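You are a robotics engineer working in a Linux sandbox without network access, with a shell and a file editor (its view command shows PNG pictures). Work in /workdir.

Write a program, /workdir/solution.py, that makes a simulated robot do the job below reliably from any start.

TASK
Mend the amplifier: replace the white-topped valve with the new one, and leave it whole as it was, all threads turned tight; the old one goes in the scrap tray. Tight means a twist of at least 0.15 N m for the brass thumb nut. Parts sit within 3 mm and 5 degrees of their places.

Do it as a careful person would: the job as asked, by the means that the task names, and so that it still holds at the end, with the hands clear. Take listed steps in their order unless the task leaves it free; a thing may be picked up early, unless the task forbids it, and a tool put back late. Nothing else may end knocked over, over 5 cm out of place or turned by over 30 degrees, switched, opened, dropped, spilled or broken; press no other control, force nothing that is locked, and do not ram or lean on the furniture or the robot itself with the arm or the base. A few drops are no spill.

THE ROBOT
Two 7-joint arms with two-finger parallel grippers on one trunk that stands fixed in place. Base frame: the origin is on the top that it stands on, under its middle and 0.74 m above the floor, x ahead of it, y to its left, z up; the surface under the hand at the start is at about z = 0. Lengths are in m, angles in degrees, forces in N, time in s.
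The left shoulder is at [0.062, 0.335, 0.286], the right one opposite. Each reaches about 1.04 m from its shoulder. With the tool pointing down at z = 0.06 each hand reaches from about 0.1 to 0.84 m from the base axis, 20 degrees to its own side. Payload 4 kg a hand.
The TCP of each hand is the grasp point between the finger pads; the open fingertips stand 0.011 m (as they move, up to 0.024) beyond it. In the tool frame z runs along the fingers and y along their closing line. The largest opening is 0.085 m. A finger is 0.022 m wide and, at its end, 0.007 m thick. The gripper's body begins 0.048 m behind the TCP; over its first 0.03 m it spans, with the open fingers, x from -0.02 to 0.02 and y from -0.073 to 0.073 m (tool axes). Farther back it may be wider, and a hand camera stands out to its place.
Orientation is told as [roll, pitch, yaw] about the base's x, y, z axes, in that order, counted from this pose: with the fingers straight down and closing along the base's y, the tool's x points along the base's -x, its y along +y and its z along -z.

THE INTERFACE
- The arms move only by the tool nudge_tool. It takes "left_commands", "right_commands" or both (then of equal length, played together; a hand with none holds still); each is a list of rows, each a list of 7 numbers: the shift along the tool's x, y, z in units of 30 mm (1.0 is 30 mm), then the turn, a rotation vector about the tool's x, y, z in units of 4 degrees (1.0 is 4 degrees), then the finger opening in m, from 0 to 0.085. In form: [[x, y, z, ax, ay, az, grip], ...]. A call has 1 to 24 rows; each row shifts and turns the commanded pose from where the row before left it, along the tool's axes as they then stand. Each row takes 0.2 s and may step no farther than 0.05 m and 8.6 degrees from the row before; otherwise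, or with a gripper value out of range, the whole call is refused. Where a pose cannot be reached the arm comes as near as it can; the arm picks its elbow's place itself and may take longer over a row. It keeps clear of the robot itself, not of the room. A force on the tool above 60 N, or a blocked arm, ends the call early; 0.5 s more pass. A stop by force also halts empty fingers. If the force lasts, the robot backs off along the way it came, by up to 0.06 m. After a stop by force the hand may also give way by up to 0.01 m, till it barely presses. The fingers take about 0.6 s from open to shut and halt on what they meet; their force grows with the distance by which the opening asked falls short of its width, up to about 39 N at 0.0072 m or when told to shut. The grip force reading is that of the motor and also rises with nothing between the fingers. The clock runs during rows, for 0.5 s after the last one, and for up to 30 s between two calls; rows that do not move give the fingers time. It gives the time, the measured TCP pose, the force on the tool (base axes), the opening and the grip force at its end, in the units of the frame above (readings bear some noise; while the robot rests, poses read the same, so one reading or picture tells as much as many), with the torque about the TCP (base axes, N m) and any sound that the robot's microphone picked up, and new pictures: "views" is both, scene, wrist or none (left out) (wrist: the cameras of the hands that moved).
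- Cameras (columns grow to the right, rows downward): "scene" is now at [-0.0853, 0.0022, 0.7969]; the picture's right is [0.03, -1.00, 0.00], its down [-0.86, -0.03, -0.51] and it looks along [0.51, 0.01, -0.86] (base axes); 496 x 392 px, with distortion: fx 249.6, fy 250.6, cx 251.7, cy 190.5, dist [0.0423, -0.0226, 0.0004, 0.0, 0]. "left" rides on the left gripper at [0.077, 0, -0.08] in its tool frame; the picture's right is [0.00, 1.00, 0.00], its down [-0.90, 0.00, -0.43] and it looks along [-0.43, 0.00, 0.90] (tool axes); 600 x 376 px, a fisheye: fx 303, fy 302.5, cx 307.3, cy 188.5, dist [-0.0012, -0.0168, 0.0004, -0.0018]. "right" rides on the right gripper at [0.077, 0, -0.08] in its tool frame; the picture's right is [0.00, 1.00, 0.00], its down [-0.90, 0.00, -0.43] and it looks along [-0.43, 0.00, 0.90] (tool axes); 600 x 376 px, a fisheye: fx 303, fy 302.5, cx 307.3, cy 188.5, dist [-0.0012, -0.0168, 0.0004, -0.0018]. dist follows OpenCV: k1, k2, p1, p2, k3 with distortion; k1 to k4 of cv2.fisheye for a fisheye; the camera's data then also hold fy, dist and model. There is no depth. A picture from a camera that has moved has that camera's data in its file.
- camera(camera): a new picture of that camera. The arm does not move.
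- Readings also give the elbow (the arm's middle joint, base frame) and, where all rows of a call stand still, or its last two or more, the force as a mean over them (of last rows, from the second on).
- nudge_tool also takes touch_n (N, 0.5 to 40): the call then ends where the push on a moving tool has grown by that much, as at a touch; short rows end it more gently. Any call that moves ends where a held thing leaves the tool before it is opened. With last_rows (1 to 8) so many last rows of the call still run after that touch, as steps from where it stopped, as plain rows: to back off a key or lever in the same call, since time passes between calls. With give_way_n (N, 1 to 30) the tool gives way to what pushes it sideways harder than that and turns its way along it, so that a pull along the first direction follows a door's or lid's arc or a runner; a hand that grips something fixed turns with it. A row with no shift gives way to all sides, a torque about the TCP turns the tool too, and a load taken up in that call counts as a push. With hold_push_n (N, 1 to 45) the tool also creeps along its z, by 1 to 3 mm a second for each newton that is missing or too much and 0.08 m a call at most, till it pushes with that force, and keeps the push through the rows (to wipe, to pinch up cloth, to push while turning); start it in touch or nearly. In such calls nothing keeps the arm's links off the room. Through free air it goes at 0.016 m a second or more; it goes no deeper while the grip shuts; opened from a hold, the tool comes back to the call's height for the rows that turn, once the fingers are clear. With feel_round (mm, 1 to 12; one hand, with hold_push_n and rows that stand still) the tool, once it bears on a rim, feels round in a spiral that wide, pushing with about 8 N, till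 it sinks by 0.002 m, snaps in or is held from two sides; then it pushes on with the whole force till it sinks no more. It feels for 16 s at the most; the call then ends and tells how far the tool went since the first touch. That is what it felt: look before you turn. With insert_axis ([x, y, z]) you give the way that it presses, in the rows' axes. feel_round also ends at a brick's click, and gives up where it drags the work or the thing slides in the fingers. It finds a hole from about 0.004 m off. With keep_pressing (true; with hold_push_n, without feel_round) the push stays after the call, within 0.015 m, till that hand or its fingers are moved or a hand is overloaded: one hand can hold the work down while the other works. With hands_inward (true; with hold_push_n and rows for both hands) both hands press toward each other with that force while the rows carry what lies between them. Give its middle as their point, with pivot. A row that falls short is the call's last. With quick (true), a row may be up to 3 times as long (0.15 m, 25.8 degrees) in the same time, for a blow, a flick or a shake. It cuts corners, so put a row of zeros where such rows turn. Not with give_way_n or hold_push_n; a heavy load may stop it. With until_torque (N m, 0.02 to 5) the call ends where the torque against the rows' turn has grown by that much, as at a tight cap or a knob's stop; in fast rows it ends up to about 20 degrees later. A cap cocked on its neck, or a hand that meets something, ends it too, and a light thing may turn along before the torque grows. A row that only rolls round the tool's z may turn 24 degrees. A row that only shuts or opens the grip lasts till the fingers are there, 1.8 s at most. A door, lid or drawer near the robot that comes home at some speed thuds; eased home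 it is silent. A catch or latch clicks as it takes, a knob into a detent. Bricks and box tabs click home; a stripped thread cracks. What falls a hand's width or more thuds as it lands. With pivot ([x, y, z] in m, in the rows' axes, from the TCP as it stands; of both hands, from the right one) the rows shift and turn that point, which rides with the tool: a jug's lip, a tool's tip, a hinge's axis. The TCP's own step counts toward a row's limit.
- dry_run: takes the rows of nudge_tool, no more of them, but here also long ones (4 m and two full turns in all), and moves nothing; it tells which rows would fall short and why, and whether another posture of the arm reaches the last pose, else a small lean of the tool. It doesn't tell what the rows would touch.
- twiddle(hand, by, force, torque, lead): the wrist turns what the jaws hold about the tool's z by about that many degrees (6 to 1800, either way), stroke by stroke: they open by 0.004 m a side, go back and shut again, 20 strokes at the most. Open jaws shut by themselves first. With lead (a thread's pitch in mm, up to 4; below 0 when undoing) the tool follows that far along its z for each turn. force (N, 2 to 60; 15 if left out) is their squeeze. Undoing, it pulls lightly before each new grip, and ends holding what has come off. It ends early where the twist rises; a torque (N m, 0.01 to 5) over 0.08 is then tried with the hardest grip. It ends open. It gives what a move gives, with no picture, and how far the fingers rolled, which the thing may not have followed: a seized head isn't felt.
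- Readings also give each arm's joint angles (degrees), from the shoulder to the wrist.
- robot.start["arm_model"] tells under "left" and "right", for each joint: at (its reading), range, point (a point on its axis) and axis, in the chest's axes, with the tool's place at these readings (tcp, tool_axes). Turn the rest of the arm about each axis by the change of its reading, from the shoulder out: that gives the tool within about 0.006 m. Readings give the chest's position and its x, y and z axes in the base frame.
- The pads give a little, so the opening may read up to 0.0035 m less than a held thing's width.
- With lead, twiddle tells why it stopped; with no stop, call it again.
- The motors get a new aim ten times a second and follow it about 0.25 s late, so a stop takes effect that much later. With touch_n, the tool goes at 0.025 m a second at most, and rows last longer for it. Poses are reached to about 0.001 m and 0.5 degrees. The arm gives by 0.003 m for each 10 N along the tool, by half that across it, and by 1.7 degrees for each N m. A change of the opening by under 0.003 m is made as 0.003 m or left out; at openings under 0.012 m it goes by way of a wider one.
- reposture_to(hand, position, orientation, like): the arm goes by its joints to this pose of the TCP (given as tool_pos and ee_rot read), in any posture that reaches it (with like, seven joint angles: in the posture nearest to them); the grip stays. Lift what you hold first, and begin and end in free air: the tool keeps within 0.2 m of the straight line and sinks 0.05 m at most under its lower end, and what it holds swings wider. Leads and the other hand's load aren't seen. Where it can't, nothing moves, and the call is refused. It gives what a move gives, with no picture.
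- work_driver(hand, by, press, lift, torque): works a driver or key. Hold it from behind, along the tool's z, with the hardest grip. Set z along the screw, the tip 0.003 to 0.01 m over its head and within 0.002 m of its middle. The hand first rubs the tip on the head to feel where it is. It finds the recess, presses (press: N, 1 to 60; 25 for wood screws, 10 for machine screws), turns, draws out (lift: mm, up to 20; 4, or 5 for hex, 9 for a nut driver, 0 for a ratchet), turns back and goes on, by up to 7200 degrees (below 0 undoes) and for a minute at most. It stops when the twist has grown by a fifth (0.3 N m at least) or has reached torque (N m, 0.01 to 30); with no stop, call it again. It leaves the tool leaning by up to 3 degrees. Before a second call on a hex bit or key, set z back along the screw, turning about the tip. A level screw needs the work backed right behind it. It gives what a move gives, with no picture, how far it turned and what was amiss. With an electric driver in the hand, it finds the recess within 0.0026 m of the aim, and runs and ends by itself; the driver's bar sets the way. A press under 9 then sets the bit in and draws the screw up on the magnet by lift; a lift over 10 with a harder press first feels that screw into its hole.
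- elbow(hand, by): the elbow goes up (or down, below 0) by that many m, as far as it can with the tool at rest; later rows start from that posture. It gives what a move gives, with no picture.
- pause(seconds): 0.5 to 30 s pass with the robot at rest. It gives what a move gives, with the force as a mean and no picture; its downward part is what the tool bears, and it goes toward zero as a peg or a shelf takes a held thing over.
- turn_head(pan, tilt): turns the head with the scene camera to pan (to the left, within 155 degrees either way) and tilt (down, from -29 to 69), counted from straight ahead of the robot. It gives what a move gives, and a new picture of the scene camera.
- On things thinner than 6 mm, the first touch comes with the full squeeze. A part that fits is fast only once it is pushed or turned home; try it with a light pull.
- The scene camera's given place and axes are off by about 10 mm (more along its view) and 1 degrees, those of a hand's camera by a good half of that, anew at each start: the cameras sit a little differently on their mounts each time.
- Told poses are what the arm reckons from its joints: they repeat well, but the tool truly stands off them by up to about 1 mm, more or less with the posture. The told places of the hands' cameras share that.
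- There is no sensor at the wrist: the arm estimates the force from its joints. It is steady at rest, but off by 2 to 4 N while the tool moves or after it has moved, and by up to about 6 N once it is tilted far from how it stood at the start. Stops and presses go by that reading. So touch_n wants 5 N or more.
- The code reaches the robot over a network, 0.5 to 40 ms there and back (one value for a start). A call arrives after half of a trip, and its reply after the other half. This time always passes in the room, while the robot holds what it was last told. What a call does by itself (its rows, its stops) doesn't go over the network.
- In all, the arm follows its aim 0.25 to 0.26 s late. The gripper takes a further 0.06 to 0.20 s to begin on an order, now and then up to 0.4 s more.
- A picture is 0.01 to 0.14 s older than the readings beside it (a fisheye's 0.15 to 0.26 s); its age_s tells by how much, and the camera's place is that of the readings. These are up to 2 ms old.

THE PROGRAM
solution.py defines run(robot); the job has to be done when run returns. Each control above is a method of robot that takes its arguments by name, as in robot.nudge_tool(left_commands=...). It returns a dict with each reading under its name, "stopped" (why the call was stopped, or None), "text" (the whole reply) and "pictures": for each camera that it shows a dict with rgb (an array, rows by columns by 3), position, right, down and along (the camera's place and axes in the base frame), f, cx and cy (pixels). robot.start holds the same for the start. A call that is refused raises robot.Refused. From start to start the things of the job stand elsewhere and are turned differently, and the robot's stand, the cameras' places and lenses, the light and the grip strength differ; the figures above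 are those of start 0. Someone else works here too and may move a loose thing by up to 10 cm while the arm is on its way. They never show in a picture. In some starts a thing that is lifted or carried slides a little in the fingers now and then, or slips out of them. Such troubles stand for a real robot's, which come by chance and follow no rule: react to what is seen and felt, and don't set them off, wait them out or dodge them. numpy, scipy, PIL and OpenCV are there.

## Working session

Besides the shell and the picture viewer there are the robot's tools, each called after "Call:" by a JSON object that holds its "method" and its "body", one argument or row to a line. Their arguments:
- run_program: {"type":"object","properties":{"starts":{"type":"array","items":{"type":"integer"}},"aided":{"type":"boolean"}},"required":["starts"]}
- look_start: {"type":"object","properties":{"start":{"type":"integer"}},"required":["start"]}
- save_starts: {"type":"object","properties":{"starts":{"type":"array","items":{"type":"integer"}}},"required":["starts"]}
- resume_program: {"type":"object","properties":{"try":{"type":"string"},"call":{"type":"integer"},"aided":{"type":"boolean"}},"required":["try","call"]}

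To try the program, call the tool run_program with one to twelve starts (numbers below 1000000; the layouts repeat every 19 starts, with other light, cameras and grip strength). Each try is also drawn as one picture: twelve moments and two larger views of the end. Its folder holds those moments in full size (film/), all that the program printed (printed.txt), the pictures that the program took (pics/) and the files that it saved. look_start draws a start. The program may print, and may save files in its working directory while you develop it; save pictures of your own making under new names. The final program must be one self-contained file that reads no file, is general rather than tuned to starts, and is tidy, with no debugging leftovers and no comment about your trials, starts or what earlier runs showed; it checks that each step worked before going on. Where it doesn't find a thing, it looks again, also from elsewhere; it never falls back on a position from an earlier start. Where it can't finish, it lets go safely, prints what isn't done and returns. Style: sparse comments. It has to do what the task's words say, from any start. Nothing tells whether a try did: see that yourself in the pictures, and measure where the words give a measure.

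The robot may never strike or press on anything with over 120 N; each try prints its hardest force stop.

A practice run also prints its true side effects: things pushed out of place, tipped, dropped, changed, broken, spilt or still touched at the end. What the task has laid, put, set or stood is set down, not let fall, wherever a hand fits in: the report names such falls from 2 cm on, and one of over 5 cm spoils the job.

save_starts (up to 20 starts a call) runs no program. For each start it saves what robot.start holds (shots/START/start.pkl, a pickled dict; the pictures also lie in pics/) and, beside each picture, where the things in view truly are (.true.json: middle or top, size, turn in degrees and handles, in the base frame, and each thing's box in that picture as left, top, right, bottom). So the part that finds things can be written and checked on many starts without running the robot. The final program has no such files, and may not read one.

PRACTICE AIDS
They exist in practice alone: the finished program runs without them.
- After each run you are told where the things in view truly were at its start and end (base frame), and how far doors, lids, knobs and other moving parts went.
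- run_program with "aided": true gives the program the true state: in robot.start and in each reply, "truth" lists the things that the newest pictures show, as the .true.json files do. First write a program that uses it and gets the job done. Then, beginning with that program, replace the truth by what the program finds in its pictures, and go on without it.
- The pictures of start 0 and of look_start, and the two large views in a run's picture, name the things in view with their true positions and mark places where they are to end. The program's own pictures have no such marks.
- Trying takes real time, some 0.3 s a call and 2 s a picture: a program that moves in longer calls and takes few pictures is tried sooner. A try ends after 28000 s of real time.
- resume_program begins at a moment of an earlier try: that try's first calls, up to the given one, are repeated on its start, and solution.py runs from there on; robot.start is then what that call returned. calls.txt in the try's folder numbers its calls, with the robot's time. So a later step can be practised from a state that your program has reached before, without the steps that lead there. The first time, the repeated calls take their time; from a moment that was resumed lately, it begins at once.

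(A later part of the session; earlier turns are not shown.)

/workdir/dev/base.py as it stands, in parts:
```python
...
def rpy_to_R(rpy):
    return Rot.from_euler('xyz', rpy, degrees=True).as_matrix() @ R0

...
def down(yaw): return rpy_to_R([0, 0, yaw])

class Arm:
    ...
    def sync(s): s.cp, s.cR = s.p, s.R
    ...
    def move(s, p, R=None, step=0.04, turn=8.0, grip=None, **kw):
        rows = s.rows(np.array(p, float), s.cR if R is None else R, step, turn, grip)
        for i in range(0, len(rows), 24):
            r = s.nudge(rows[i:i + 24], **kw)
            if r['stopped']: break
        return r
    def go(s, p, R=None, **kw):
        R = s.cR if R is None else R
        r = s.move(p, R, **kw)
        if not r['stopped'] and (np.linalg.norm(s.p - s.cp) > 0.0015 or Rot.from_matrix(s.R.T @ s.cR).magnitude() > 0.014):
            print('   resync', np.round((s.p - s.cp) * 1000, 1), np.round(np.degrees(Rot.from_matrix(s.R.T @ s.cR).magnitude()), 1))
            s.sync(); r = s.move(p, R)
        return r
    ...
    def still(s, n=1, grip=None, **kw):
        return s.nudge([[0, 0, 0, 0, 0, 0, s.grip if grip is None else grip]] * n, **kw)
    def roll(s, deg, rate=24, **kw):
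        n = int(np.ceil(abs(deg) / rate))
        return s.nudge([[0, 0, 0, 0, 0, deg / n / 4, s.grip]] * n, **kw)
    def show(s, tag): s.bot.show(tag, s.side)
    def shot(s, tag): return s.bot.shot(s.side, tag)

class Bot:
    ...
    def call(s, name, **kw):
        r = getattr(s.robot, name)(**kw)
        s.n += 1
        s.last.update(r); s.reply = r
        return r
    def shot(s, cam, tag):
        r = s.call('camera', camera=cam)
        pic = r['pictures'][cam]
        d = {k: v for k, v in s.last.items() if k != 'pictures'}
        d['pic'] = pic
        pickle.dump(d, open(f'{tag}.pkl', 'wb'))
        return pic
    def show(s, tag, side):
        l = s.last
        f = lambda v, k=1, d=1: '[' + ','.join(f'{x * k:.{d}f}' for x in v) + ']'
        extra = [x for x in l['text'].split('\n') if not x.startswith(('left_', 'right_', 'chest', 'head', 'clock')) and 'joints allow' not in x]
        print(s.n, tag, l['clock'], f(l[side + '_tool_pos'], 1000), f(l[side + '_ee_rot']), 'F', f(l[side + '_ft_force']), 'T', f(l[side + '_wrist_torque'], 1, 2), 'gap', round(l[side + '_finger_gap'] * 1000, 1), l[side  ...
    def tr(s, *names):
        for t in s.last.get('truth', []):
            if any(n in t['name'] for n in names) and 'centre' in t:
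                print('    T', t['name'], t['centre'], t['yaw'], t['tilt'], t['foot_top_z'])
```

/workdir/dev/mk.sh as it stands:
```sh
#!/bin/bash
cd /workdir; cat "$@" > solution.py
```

Call:
{"method": "resume_program", "body": {
  "try": "runs/008_start0",
  "call": 241,
  "aided": true
}}

```text
start 0: the program ran to its end; ended at 437 s after 70 calls; force stops 0; side effects: cage nut is still touched; picture: runs/009_start0/film.png
truly, at the start (base frame, m): black valve cage middle [0.321, -0.01, 0.105], turned -90.0 degrees; valve middle [0.321, 0.024, 0.097], turned -90.0 degrees; valve middle [0.323, -0.225, 0.025], turned 68.0 degrees; brass thumb nut middle [0.321, -0.01, 0.152], turned -90.0 degrees; white-topped valve middle [0.321, -0.044, 0.097], turned -90.0 degrees; scrap tray top [0.285, 0.195, 0.013], turned -90.0 degrees; valve amplifier middle [0.349, -0.01, 0.084], turned -90.0 degrees; scrap tray middle [0.285, 0.195, 0.021], turned -90.0 degrees; blue parts board middle [0.345, -0.01, 0.013], turned -90.0 degrees; amplifier leaflet middle [0.6, -0.034, 0.133], turned -88.0 degrees
truly, at the end (base frame, m): black valve cage middle [0.32, -0.01, 0.105], turned -90.0 degrees; valve middle [0.32, 0.024, 0.097], turned -90.0 degrees; valve middle [0.32, -0.224, 0.024], turned 147.0 degrees; brass thumb nut middle [0.32, -0.01, 0.151], turned 116.0 degrees; white-topped valve middle [0.32, -0.044, 0.097], turned -90.0 degrees; scrap tray top [0.284, 0.195, 0.013], turned -90.0 degrees; valve amplifier middle [0.348, -0.01, 0.084], turned -90.0 degrees; blue parts board middle [0.345, -0.01, 0.013], turned -90.0 degrees; scrap tray middle [0.284, 0.195, 0.021], turned -90.0 degrees; amplifier leaflet middle [0.6,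 -0.034, 0.133], turned -88.0 degrees
2] -162.0 0 [0.145, 0.158]
43 fine 426.3 [320.1,-9.6,170.2] [0.2,-0.7,-20.5] F [0.1,1.2,-0.6] T [-0.27,0.02,0.03] gap 25.2 38.9 q7 56.7 
    T brass thumb nut [0.32, -0.01, 0.152] -172.0 0 [0.145, 0.158]
45 fine 427.1 [320.1,-9.5,170.2] [0.2,-0.6,-30.4] F [-0.3,0.7,-0.8] T [-0.18,0.09,0.07] gap 25.2 39.1 q7 48.5 
    T brass thumb nut [0.32, -0.01, 0.152] 178.0 0 [0.145, 0.158]
47 fine 427.9 [320.2,-9.5,170.2] [0.2,-0.4,-40.4] F [0.7,-0.1,-0.6] T [0.09,0.15,0.07] gap 25.2 38.4 q7 40.3 
    T brass thumb nut [0.32, -0.01, 0.152] 168.0 0 [0.145, 0.158]
49 fine 428.7 [320.2,-9.5,170.1] [0.2,-0.4,-50.3] F [0.0,0.5,0.6] T [-0.26,0.13,0.07] gap 25.2 38.9 q7 32.2 
    T brass thumb nut [0.32, -0.01, 0.152] 158.0 0 [0.145, 0.158]
51 fine 429.6 [320.2,-9.4,170.1] [0.3,-0.5,-60.0] F [0.6,0.3,1.1] T [-0.19,0.15,0.23] gap 25.2 38.4 q7 23.8 
    T brass thumb nut [0.32, -0.01, 0.152] 149.0 0 [0.145, 0.158]
53 fine 430.6 [320.2,-9.4,170.1] [0.4,-0.3,-70.2] F [0.5,0.3,0.2] T [-0.06,0.04,0.32] gap 24.8 39.0 q7 15.5 
    T brass thumb nut [0.32, -0.01, 0.151] 139.0 0 [0.145, 0.158]
55 fine 431.4 [320.2,-9.5,170.0] [0.4,0.1,-79.9] F [-0.9,-0.7,-0.1] T [-0.13,-0.23,0.36] gap 24.8 38.6 q7 7.2 
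    T brass thumb nut [0.32, -0.01, 0.151] 131.0 0 [0.145, 0.158]
57 fine 432.1 [320.2,-9.3,169.9] [0.5,0.0,-89.9] F [1.6,0.4,0.3] T [-0.12,0.26,0.56] gap 25.2 38.6 q7 -1.0 
    T brass thumb nut [0.32, -0.01, 0.151] 123.0 0 [0.145, 0.158]
59 fine 432.9 [320.3,-9.3,169.9] [0.3,-0.1,-99.7] F [2.0,-0.1,-0.2] T [-0.01,0.17,0.59] gap 25.7 38.7 q7 -8.6 
    T brass thumb nut [0.32, -0.01, 0.151] 117.0 0 [0.145, 0.158]
61 fine 433.7 [319.7,-9.9,170.0] [0.4,-0.1,-109.9] F [0.7,-1.7,0.5] T [0.00,0.09,0.27] gap 25.7 38.2 q7 -17.6 
    T brass thumb nut [0.32, -0.01, 0.151] 117.0 0 [0.145, 0.158]
63 fine 434.5 [319.7,-9.8,169.8] [0.4,0.5,-120.2] F [0.2,0.4,-0.8] T [-0.21,0.12,0.30] gap 25.2 39.0 q7 -25.9 
    T brass thumb nut [0.32, -0.01, 0.151] 117.0 0 [0.145, 0.158]
65 fine 435.5 [319.4,-10.3,169.8] [0.2,0.3,-129.7] F [0.0,-0.4,-1.0] T [-0.14,0.00,0.49] gap 25.7 39.4 q7 -33.2 
    T brass thumb nut [0.32, -0.01, 0.151] 116.0 0 [0.145, 0.158]
67 fine 436.2 [319.4,-10.0,169.9] [0.3,0.6,-140.2] F [0.4,0.7,-0.7] T [-0.19,0.10,0.13] gap 25.7 38.7 q7 -41.9 
    T brass thumb nut [0.32, -0.01, 0.151] 116.0 0 [0.145, 0.158]
69 fine 437.0 [319.6,-9.8,169.9] [0.1,0.6,-150.4] F [-0.1,-0.4,-1.0] T [-0.07,0.08,0.21] gap 25.2 38.7 q7 -50.8 
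    T brass thumb nut [0.32, -0.01, 0.151] 116.0 0 [0.145, 0.158]
```

```bash
cd /workdir; cat runs/009_start0/printed.txt | sed 's/stopped in row.*asked;.*got/TOUCH/' | cut -c1-250 | head -40; tail -1 runs/009_start0/calls.txt
```

```text
2 above 330.6 [320.2,-10.2,187.6] [0.2,0.0,0.2] F [0.4,1.9,-3.8] T [0.15,-0.06,0.23] gap 24.8 39.0 q7 93.7 
3 feel 337.5 [319.8,-9.9,180.0] [0.0,-0.7,-0.3] F [-0.3,0.6,0.0] T [0.12,-0.17,0.12] gap 24.8 38.2 q7 92.2 the right tool went since the first touch: [-0.0003, 0.0, -0.0002] | stopped in row 2 (right hand): it sank and bears again, or is held from tw
    T brass thumb nut [0.321, -0.01, 0.156] 150.0 0 [0.15, 0.163]
5 still 338.4 [319.8,-9.9,180.1] [0.0,-0.7,-0.3] F [-0.4,-0.1,-0.1] T [0.10,-0.16,0.13] gap 24.8 38.8 q7 92.2 
6 first 346.8 [320.4,-10.3,179.1] [-0.4,-0.1,59.5] F [2.0,-1.9,2.8] T [-0.05,0.00,0.06] gap 24.8 39.1 q7 -165.3 
    T brass thumb nut [0.321, -0.01, 0.156] -150.0 0 [0.149, 0.162]
    T valve amplifier [0.349, -0.01, 0.084] -90.0 0 [0.009, 0.159]
9 back 353.2 [320.4,-9.6,177.6] [0.2,-0.6,-0.2] F [0.3,0.8,-0.9] T [-0.27,-0.05,0.15] gap 36.0 0.1 q7 69.9 
11 turn1 358.6 [320.4,-10.9,176.6] [-0.7,-0.3,59.2] F [2.8,-4.5,-0.7] T [-0.41,0.10,-0.07] gap 24.8 38.6 q7 -115.8 
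    T brass thumb nut [0.32, -0.01, 0.155] -91.0 0 [0.148, 0.161]
    T valve amplifier [0.348, -0.01, 0.084] -90.0 0 [0.009, 0.159]
14 back 365.0 [320.1,-9.5,176.9] [0.1,-0.5,-0.3] F [-0.2,0.0,-1.3] T [-0.12,-0.15,0.17] gap 36.0 0.1 q7 76.3 
16 turn2 370.3 [320.7,-10.2,176.0] [-0.7,-0.5,59.1] F [2.7,-3.6,0.2] T [-0.23,0.04,0.26] gap 24.8 38.8 q7 -117.9 
    T brass thumb nut [0.32, -0.01, 0.154] -31.0 0 [0.148, 0.161]
    T valve amplifier [0.348, -0.01, 0.084] -90.0 0 [0.009, 0.159]
19 back 376.6 [320.2,-9.8,175.6] [0.4,-0.8,-0.1] F [-0.5,0.4,-0.9] T [-0.08,0.06,-0.07] gap 36.0 0.1 q7 75.9 
21 turn3 382.0 [320.6,-10.2,174.5] [-0.6,-0.7,59.2] F [4.1,-4.7,0.6] T [-0.07,0.07,0.06] gap 24.8 38.7 q7 -117.5 
    T brass thumb nut [0.32, -0.01, 0.154] 29.0 0 [0.147, 0.16]
    T valve amplifier [0.348, -0.01, 0.084] -90.0 0 [0.009, 0.159]
24 back 388.4 [320.5,-9.8,173.9] [0.0,-0.5,-0.2] F [-0.5,0.2,0.0] T [0.01,-0.08,0.16] gap 36.0 0.1 q7 75.0 
26 turn4 393.9 [320.6,-10.6,172.8] [-0.6,-0.4,59.2] F [4.1,-4.2,-0.4] T [-0.25,0.17,0.13] gap 24.8 38.7 q7 -113.7 
    T brass thumb nut [0.32, -0.01, 0.153] 88.0 0 [0.146, 0.159]
    T valve amplifier [0.348, -0.01, 0.084] -90.0 0 [0.009, 0.159]
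29 back 400.2 [319.9,-9.8,172.9] [0.1,-0.6,-0.2] F [0.0,0.1,0.8] T [-0.06,-0.10,0.26] gap 36.0 0.0 q7 74.8 
31 turn5 405.5 [320.4,-10.5,171.9] [-0.6,-0.6,59.2] F [4.9,-5.7,0.5] T [-0.08,0.41,0.12] gap 24.8 38.3 q7 -113.6 
    T brass thumb nut [0.32, -0.01, 0.152] 149.0 0 [0.146, 0.159]
    T valve amplifier [0.348, -0.01, 0.084] -90.0 0 [0.009, 0.159]
34 back 412.0 [320.4,-9.2,171.6] [0.1,-0.4,-0.1] F [-0.8,0.6,-0.1] T [-0.11,0.07,0.20] gap 36.0 0.1 q7 75.1 
36 turn6 417.5 [320.3,-10.6,170.5] [-0.7,-0.4,59.4] F [1.4,-5.6,0.0] T [-0.08,0.16,0.01] gap 24.8 38.5 q7 -113.4 
    T brass thumb nut [0.32, -0.01, 0.152] -151.0 0 [0.145, 0.158]
    T valve amplifier [0.348, -0.01, 0.084] -90.0 0 [0.009, 0.159]
39 back 423.8 [320.1,-10.3,170.6] [0.3,-0.4,-0.3] F [1.1,0.3,-0.6] T [-0.12,0.08,0.03] gap 36.0 0.0 q7 74.8 
41 fine 425.4 [320.2,-9.6,170.3] [0.2,-0.4,-10.2] F [0.6,1.6,-0.4] T [-0.15,0.19,0.20] gap 25.2 38.7 q7 66.3 
    T brass thumb nut [0.32, -0.01, 0.152] -162.0 0 [0.145, 0.158]
43 fine 426.3 [320.1,-9.6,170.2] [0.2,-0.7,-20.5] F [0.1,1.2,-0.6] T [-0.27,0.02,0.03] gap 25.2 38.9 q7 56.7 
    T brass thumb nut [0.32, -0.01, 0.152] -172.0 0 [0.145, 0.158]
45 fine 427.1 [320.1,-9.5,170.2] [0.2,-0.6,-30.4] F [-0.3,0.7,-0.8] T [-0.18,0.09,0.07] gap 25.2 39.1 q7 48.5 
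    T brass thumb nut [0.32, -0.01, 0.152] 178.0 0 [0.145, 0.158]
47 fine 427.9 [320.2,-9.5,170.2] [0.2,-0.4,-40.4] F [0.7,-0.1,-0.6] T [0.09,0.15,0.07] gap 25.2 38.4 q7 40.3 
    T brass thumb nut [0.32, -0.01, 0.152] 168.0 0 [0.145, 0.158]
311 437.1 s camera
```

```bash
cd /workdir; cat > dev/e9.py <<'E'
def run(robot):
    b = Bot(robot); a = b.Rt
    r = b.call('twiddle', hand='right', by=360, force=30, torque=0.28, lead=0.8); a.sync(); a.show('tw'); a.shot('t'); b.tr('nut')
    r = b.call('twiddle', hand='right', by=90, force=30, torque=0.28, lead=0.8); a.sync(); a.show('tw'); a.shot('t'); b.tr('nut')
    a.still(1, grip=0.0); a.show('grip')
    for j in range(8):
        a.roll(4); a.show('fine')
    a.shot('t'); b.tr('nut')
    for j in range(12):
        a.roll(-4); a.show('undo')
    a.shot('t'); b.tr('nut')
E
dev/mk.sh dev/base.py dev/e9.py
```

```text
(no output)
```

Call:
{"method": "resume_program", "body": {
  "try": "runs/009_start0",
  "call": 280,
  "aided": true
}}

```text
start 0: the program ran to its end; ended at 466 s after 27 calls; force stops 0; side effects: cage nut is still touched; picture: runs/010_start0/film.png
truly, at the start (base frame, m): black valve cage middle [0.321, -0.01, 0.105], turned -90.0 degrees; valve middle [0.321, 0.024, 0.097], turned -90.0 degrees; valve middle [0.323, -0.225, 0.025], turned 68.0 degrees; brass thumb nut middle [0.321, -0.01, 0.152], turned -90.0 degrees; white-topped valve middle [0.321, -0.044, 0.097], turned -90.0 degrees; scrap tray top [0.285, 0.195, 0.013], turned -90.0 degrees; valve amplifier middle [0.349, -0.01, 0.084], turned -90.0 degrees; scrap tray middle [0.285, 0.195, 0.021], turned -90.0 degrees; blue parts board middle [0.345, -0.01, 0.013], turned -90.0 degrees; amplifier leaflet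 middle [0.6, -0.034, 0.133], turned -88.0 degrees
truly, at the end (base frame, m): black valve cage middle [0.32, -0.01, 0.105], turned -90.0 degrees; valve middle [0.32, 0.024, 0.097], turned -90.0 degrees; valve middle [0.32, -0.224, 0.024], turned 147.0 degrees; brass thumb nut middle [0.32, -0.01, 0.152], turned 162.0 degrees; white-topped valve middle [0.32, -0.044, 0.097], turned -90.0 degrees; scrap tray top [0.284, 0.195, 0.013], turned -90.0 degrees; valve amplifier middle [0.348, -0.01, 0.084], turned -90.0 degrees; blue parts board middle [0.345, -0.01, 0.013], turned -90.0 degrees; scrap tray middle [0.284, 0.195, 0.021], turned -90.0 degrees; amplifier leaflet middle [0.6, -0.034, 0.133], turned -88.0 degrees
19.0 0 [0.145, 0.158]
5 grip 451.1 [320.2,-9.3,170.0] [0.0,-0.3,-91.1] F [0.0,-0.4,-0.4] T [-0.28,-0.03,0.09] gap 24.8 38.4 q7 1.0 
6 fine 451.9 [320.2,-8.9,170.0] [0.0,-0.2,-94.3] F [0.6,-0.7,-0.7] T [-0.01,-0.03,0.46] gap 25.2 39.1 q7 -1.5 
7 fine 452.6 [320.2,-9.4,169.9] [-0.1,-0.1,-98.3] F [0.1,0.0,0.0] T [0.04,0.06,0.53] gap 25.7 39.1 q7 -4.5 
8 fine 453.4 [320.1,-9.7,169.8] [-0.2,-0.2,-102.3] F [0.3,0.7,0.0] T [-0.09,0.00,0.48] gap 25.7 38.5 q7 -7.6 
9 fine 454.1 [320.0,-9.3,169.7] [0.2,0.0,-106.7] F [1.4,0.7,-0.2] T [0.15,0.11,0.32] gap 25.7 39.3 q7 -11.5 
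10 fine 454.9 [320.0,-9.7,169.6] [0.1,-0.1,-110.6] F [0.7,-0.1,-0.5] T [0.05,0.02,0.26] gap 25.7 39.1 q7 -14.5 
11 fine 455.6 [319.9,-9.9,169.6] [0.0,-0.1,-114.8] F [-0.3,0.6,-0.3] T [-0.12,0.17,0.13] gap 25.7 39.1 q7 -17.7 
12 fine 456.3 [320.2,-9.3,169.6] [-0.1,-0.2,-119.0] F [0.6,1.1,0.3] T [-0.29,0.01,0.23] gap 25.2 39.1 q7 -21.0 
13 fine 457.1 [320.2,-9.3,169.6] [-0.1,-0.2,-122.4] F [0.2,-0.1,-0.3] T [-0.22,0.18,0.35] gap 24.8 38.3 q7 -24.4 
    T brass thumb nut [0.32, -0.01, 0.151] 117.0 0 [0.145, 0.158]
15 undo 457.9 [320.3,-9.2,169.6] [-0.1,-0.2,-120.0] F [-0.7,0.5,0.3] T [-0.16,0.15,-0.13] gap 25.2 39.1 q7 -22.3 
16 undo 458.6 [320.2,-9.2,169.6] [0.0,-0.2,-115.7] F [-0.5,0.3,-0.8] T [-0.12,0.11,-0.21] gap 25.2 38.9 q7 -18.8 
17 undo 459.3 [320.2,-9.2,169.6] [0.0,-0.2,-111.7] F [0.0,-0.2,-0.1] T [-0.19,0.01,-0.17] gap 25.2 39.2 q7 -15.4 
18 undo 460.1 [320.2,-9.2,169.6] [0.0,-0.1,-107.4] F [-0.3,0.1,-0.2] T [-0.26,0.11,-0.07] gap 25.2 39.0 q7 -11.8 
19 undo 460.8 [320.2,-9.2,169.6] [0.0,-0.1,-103.5] F [-0.3,1.3,-0.4] T [-0.41,0.01,-0.09] gap 25.2 38.0 q7 -8.6 
20 undo 461.6 [320.1,-9.2,169.6] [0.0,-0.1,-99.5] F [-1.3,0.2,0.7] T [-0.17,-0.17,0.01] gap 25.2 38.7 q7 -5.3 
21 undo 462.3 [320.1,-9.2,169.6] [0.0,-0.1,-95.3] F [-1.8,-0.2,1.3] T [-0.32,-0.19,0.13] gap 25.2 38.6 q7 -2.5 
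22 undo 463.0 [320.1,-9.2,169.7] [0.0,-0.1,-91.3] F [-1.4,0.9,0.2] T [-0.23,-0.18,0.05] gap 25.2 38.8 q7 0.8 
23 undo 463.8 [320.1,-9.2,169.7] [0.0,-0.1,-87.0] F [-0.5,-0.4,-0.6] T [0.00,-0.02,0.11] gap 25.2 38.5 q7 4.4 
24 undo 464.5 [320.0,-9.2,169.7] [0.0,-0.1,-83.0] F [-1.1,-0.9,-1.3] T [-0.03,-0.07,0.08] gap 25.2 38.2 q7 7.7 
25 undo 465.3 [320.0,-9.2,169.7] [0.1,-0.1,-79.1] F [0.1,-0.1,-0.6] T [-0.12,0.10,0.18] gap 25.2 39.0 q7 11.0 
26 undo 466.0 [320.0,-9.2,169.7] [0.1,-0.1,-75.4] F [-0.9,0.0,0.1] T [-0.26,-0.09,0.12] gap 25.2 38.9 q7 14.1 
    T brass thumb nut [0.32, -0.01, 0.152] 162.0 0 [0.145, 0.158]
```

```bash
cd /workdir; cat runs/010_start0/printed.txt | sed 's/stopped in row.*asked;.*got/TOUCH/' | cut -c1-350 | head -9
```

```text
1 tw 438.3 [320.1,-9.5,170.0] [0.1,-0.2,-86.3] F [0.7,-0.8,-1.1] T [0.01,0.06,0.14] gap 38.1 0.1 q7 4.3 fingers rolled: 72.0 | strokes: 3 | stopped: the twist at the wrist rose to the torque asked for
    T brass thumb nut [0.32, -0.01, 0.151] 123.0 0 [0.145, 0.158]
3 tw 450.2 [320.2,-9.2,169.9] [0.0,-0.2,-91.1] F [0.1,-0.7,-0.6] T [-0.16,0.03,0.11] gap 38.1 0.1 q7 1.0 fingers rolled: 2.0 | strokes: 2 | stopped: the twist at the wrist rose to the torque asked for
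    T brass thumb nut [0.32, -0.01, 0.151] 119.0 0 [0.145, 0.158]
5 grip 451.1 [320.2,-9.3,170.0] [0.0,-0.3,-91.1] F [0.0,-0.4,-0.4] T [-0.28,-0.03,0.09] gap 24.8 38.4 q7 1.0 
6 fine 451.9 [320.2,-8.9,170.0] [0.0,-0.2,-94.3] F [0.6,-0.7,-0.7] T [-0.01,-0.03,0.46] gap 25.2 39.1 q7 -1.5 
7 fine 452.6 [320.2,-9.4,169.9] [-0.1,-0.1,-98.3] F [0.1,0.0,0.0] T [0.04,0.06,0.53] gap 25.7 39.1 q7 -4.5 
8 fine 453.4 [320.1,-9.7,169.8] [-0.2,-0.2,-102.3] F [0.3,0.7,0.0] T [-0.09,0.00,0.48] gap 25.7 38.5 q7 -7.6 
9 fine 454.1 [320.0,-9.3,169.7] [0.2,0.0,-106.7] F [1.4,0.7,-0.2] T [0.15,0.11,0.32] gap 25.7 39.3 q7 -11.5 
```

```bash
cd /workdir; cat > dev/e10.py <<'E'
def snap(a, tag):
    a.still(1); a.shot(tag); a.show(tag); print('      q', a.bot.last[a.side + '_joint angles'], a.bot.last[a.side + '_elbow'])
def run(robot):
    b = Bot(robot)
    T = robot.start['truth']
    S = np.array([t for t in T if 'nut' in t['name']][0]['centre']); S[2] = 0
    V = np.array([t for t in T if t['name'] == 'valve' and t['tilt'] > 30][0]['centre'])
    park = {'left': [0.30, 0.45, 0.45], 'right': [0.32, -0.47, 0.48]}
    b.L.move(park['left'], down(60))
    for a, sg in ((b.Rt, -1), (b.L, 1)):
        for k in range(4):
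            a.go(S + [0, 0, [0.22, 0.28, 0.22, 0.28][k]], down(sg * 90 * k), turn=8.5)
            snap(a, f'{a.side}{k}')
        if a is b.Rt:
            a.go(S + [0, 0, 0.3], down(-150)); a.go(park['right'], down(-90)); a.show('park')
    a = b.L
    a.go(S + [0, -0.1, 0.28], down(180))
    a.go([V[0], V[1] + 0.03, 0.2], rpy_to_R([10, 0, 180])); snap(a, 'v0')
    a.go([V[0], V[1] + 0.02, 0.11], Rot.from_euler('x', -10, degrees=True).as_matrix() @ down(180)); snap(a, 'v1')
    a.go([V[0], V[1] + 0.02, 0.11], Rot.from_euler('x', -10, degrees=True).as_matrix() @ down(90)); snap(a, 'v2')
    a.go([V[0], V[1] + 0.02, 0.11], Rot.from_euler('x', -10, degrees=True).as_matrix() @ down(0)); snap(a, 'v3')
E
dev/mk.sh dev/base.py dev/e10.py
```

```text
(no output)
```

Call:
{"method": "save_starts", "body": {
  "starts": [19,20,21,22,23,24,25,26,27,28,29,30,31,32,33,34,35,36,37,1003]
}}

```text
shots/19: start.pkl, pics/000_scene.true.json, pics/000_right.true.json, pics/000_left.true.json
shots/20: start.pkl, pics/000_scene.true.json, pics/000_right.true.json, pics/000_left.true.json
shots/21: start.pkl, pics/000_scene.true.json, pics/000_right.true.json, pics/000_left.true.json
shots/22: start.pkl, pics/000_scene.true.json, pics/000_right.true.json, pics/000_left.true.json
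shots/23: start.pkl, pics/000_scene.true.json, pics/000_right.true.json, pics/000_left.true.json
shots/24: start.pkl, pics/000_scene.true.json, pics/000_right.true.json, pics/000_left.true.json
shots/25: start.pkl, pics/000_scene.true.json, pics/000_right.true.json, pics/000_left.true.json
shots/26: start.pkl, pics/000_scene.true.json, pics/000_right.true.json, pics/000_left.true.json
shots/27: start.pkl, pics/000_scene.true.json, pics/000_right.true.json, pics/000_left.true.json
shots/28: start.pkl, pics/000_scene.true.json, pics/000_right.true.json, pics/000_left.true.json
shots/29: start.pkl, pics/000_scene.true.json, pics/000_right.true.json, pics/000_left.true.json
shots/30: start.pkl, pics/000_scene.true.json, pics/000_right.true.json, pics/000_left.true.json
shots/31: start.pkl, pics/000_scene.true.json, pics/000_right.true.json, pics/000_left.true.json
shots/32: start.pkl, pics/000_scene.true.json, pics/000_right.true.json, pics/000_left.true.json
shots/33: start.pkl, pics/000_scene.true.json, pics/000_right.true.json, pics/000_left.true.json
shots/34: start.pkl, pics/000_scene.true.json, pics/000_right.true.json, pics/000_left.true.json
shots/35: start.pkl, pics/000_scene.true.json, pics/000_right.true.json, pics/000_left.true.json
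shots/36: start.pkl, pics/000_scene.true.json, pics/000_right.true.json, pics/000_left.true.json
shots/37: start.pkl, pics/000_scene.true.json, pics/000_right.true.json, pics/000_left.true.json
shots/1003: start.pkl, pics/000_scene.true.json, pics/000_right.true.json, pics/000_left.true.json
```

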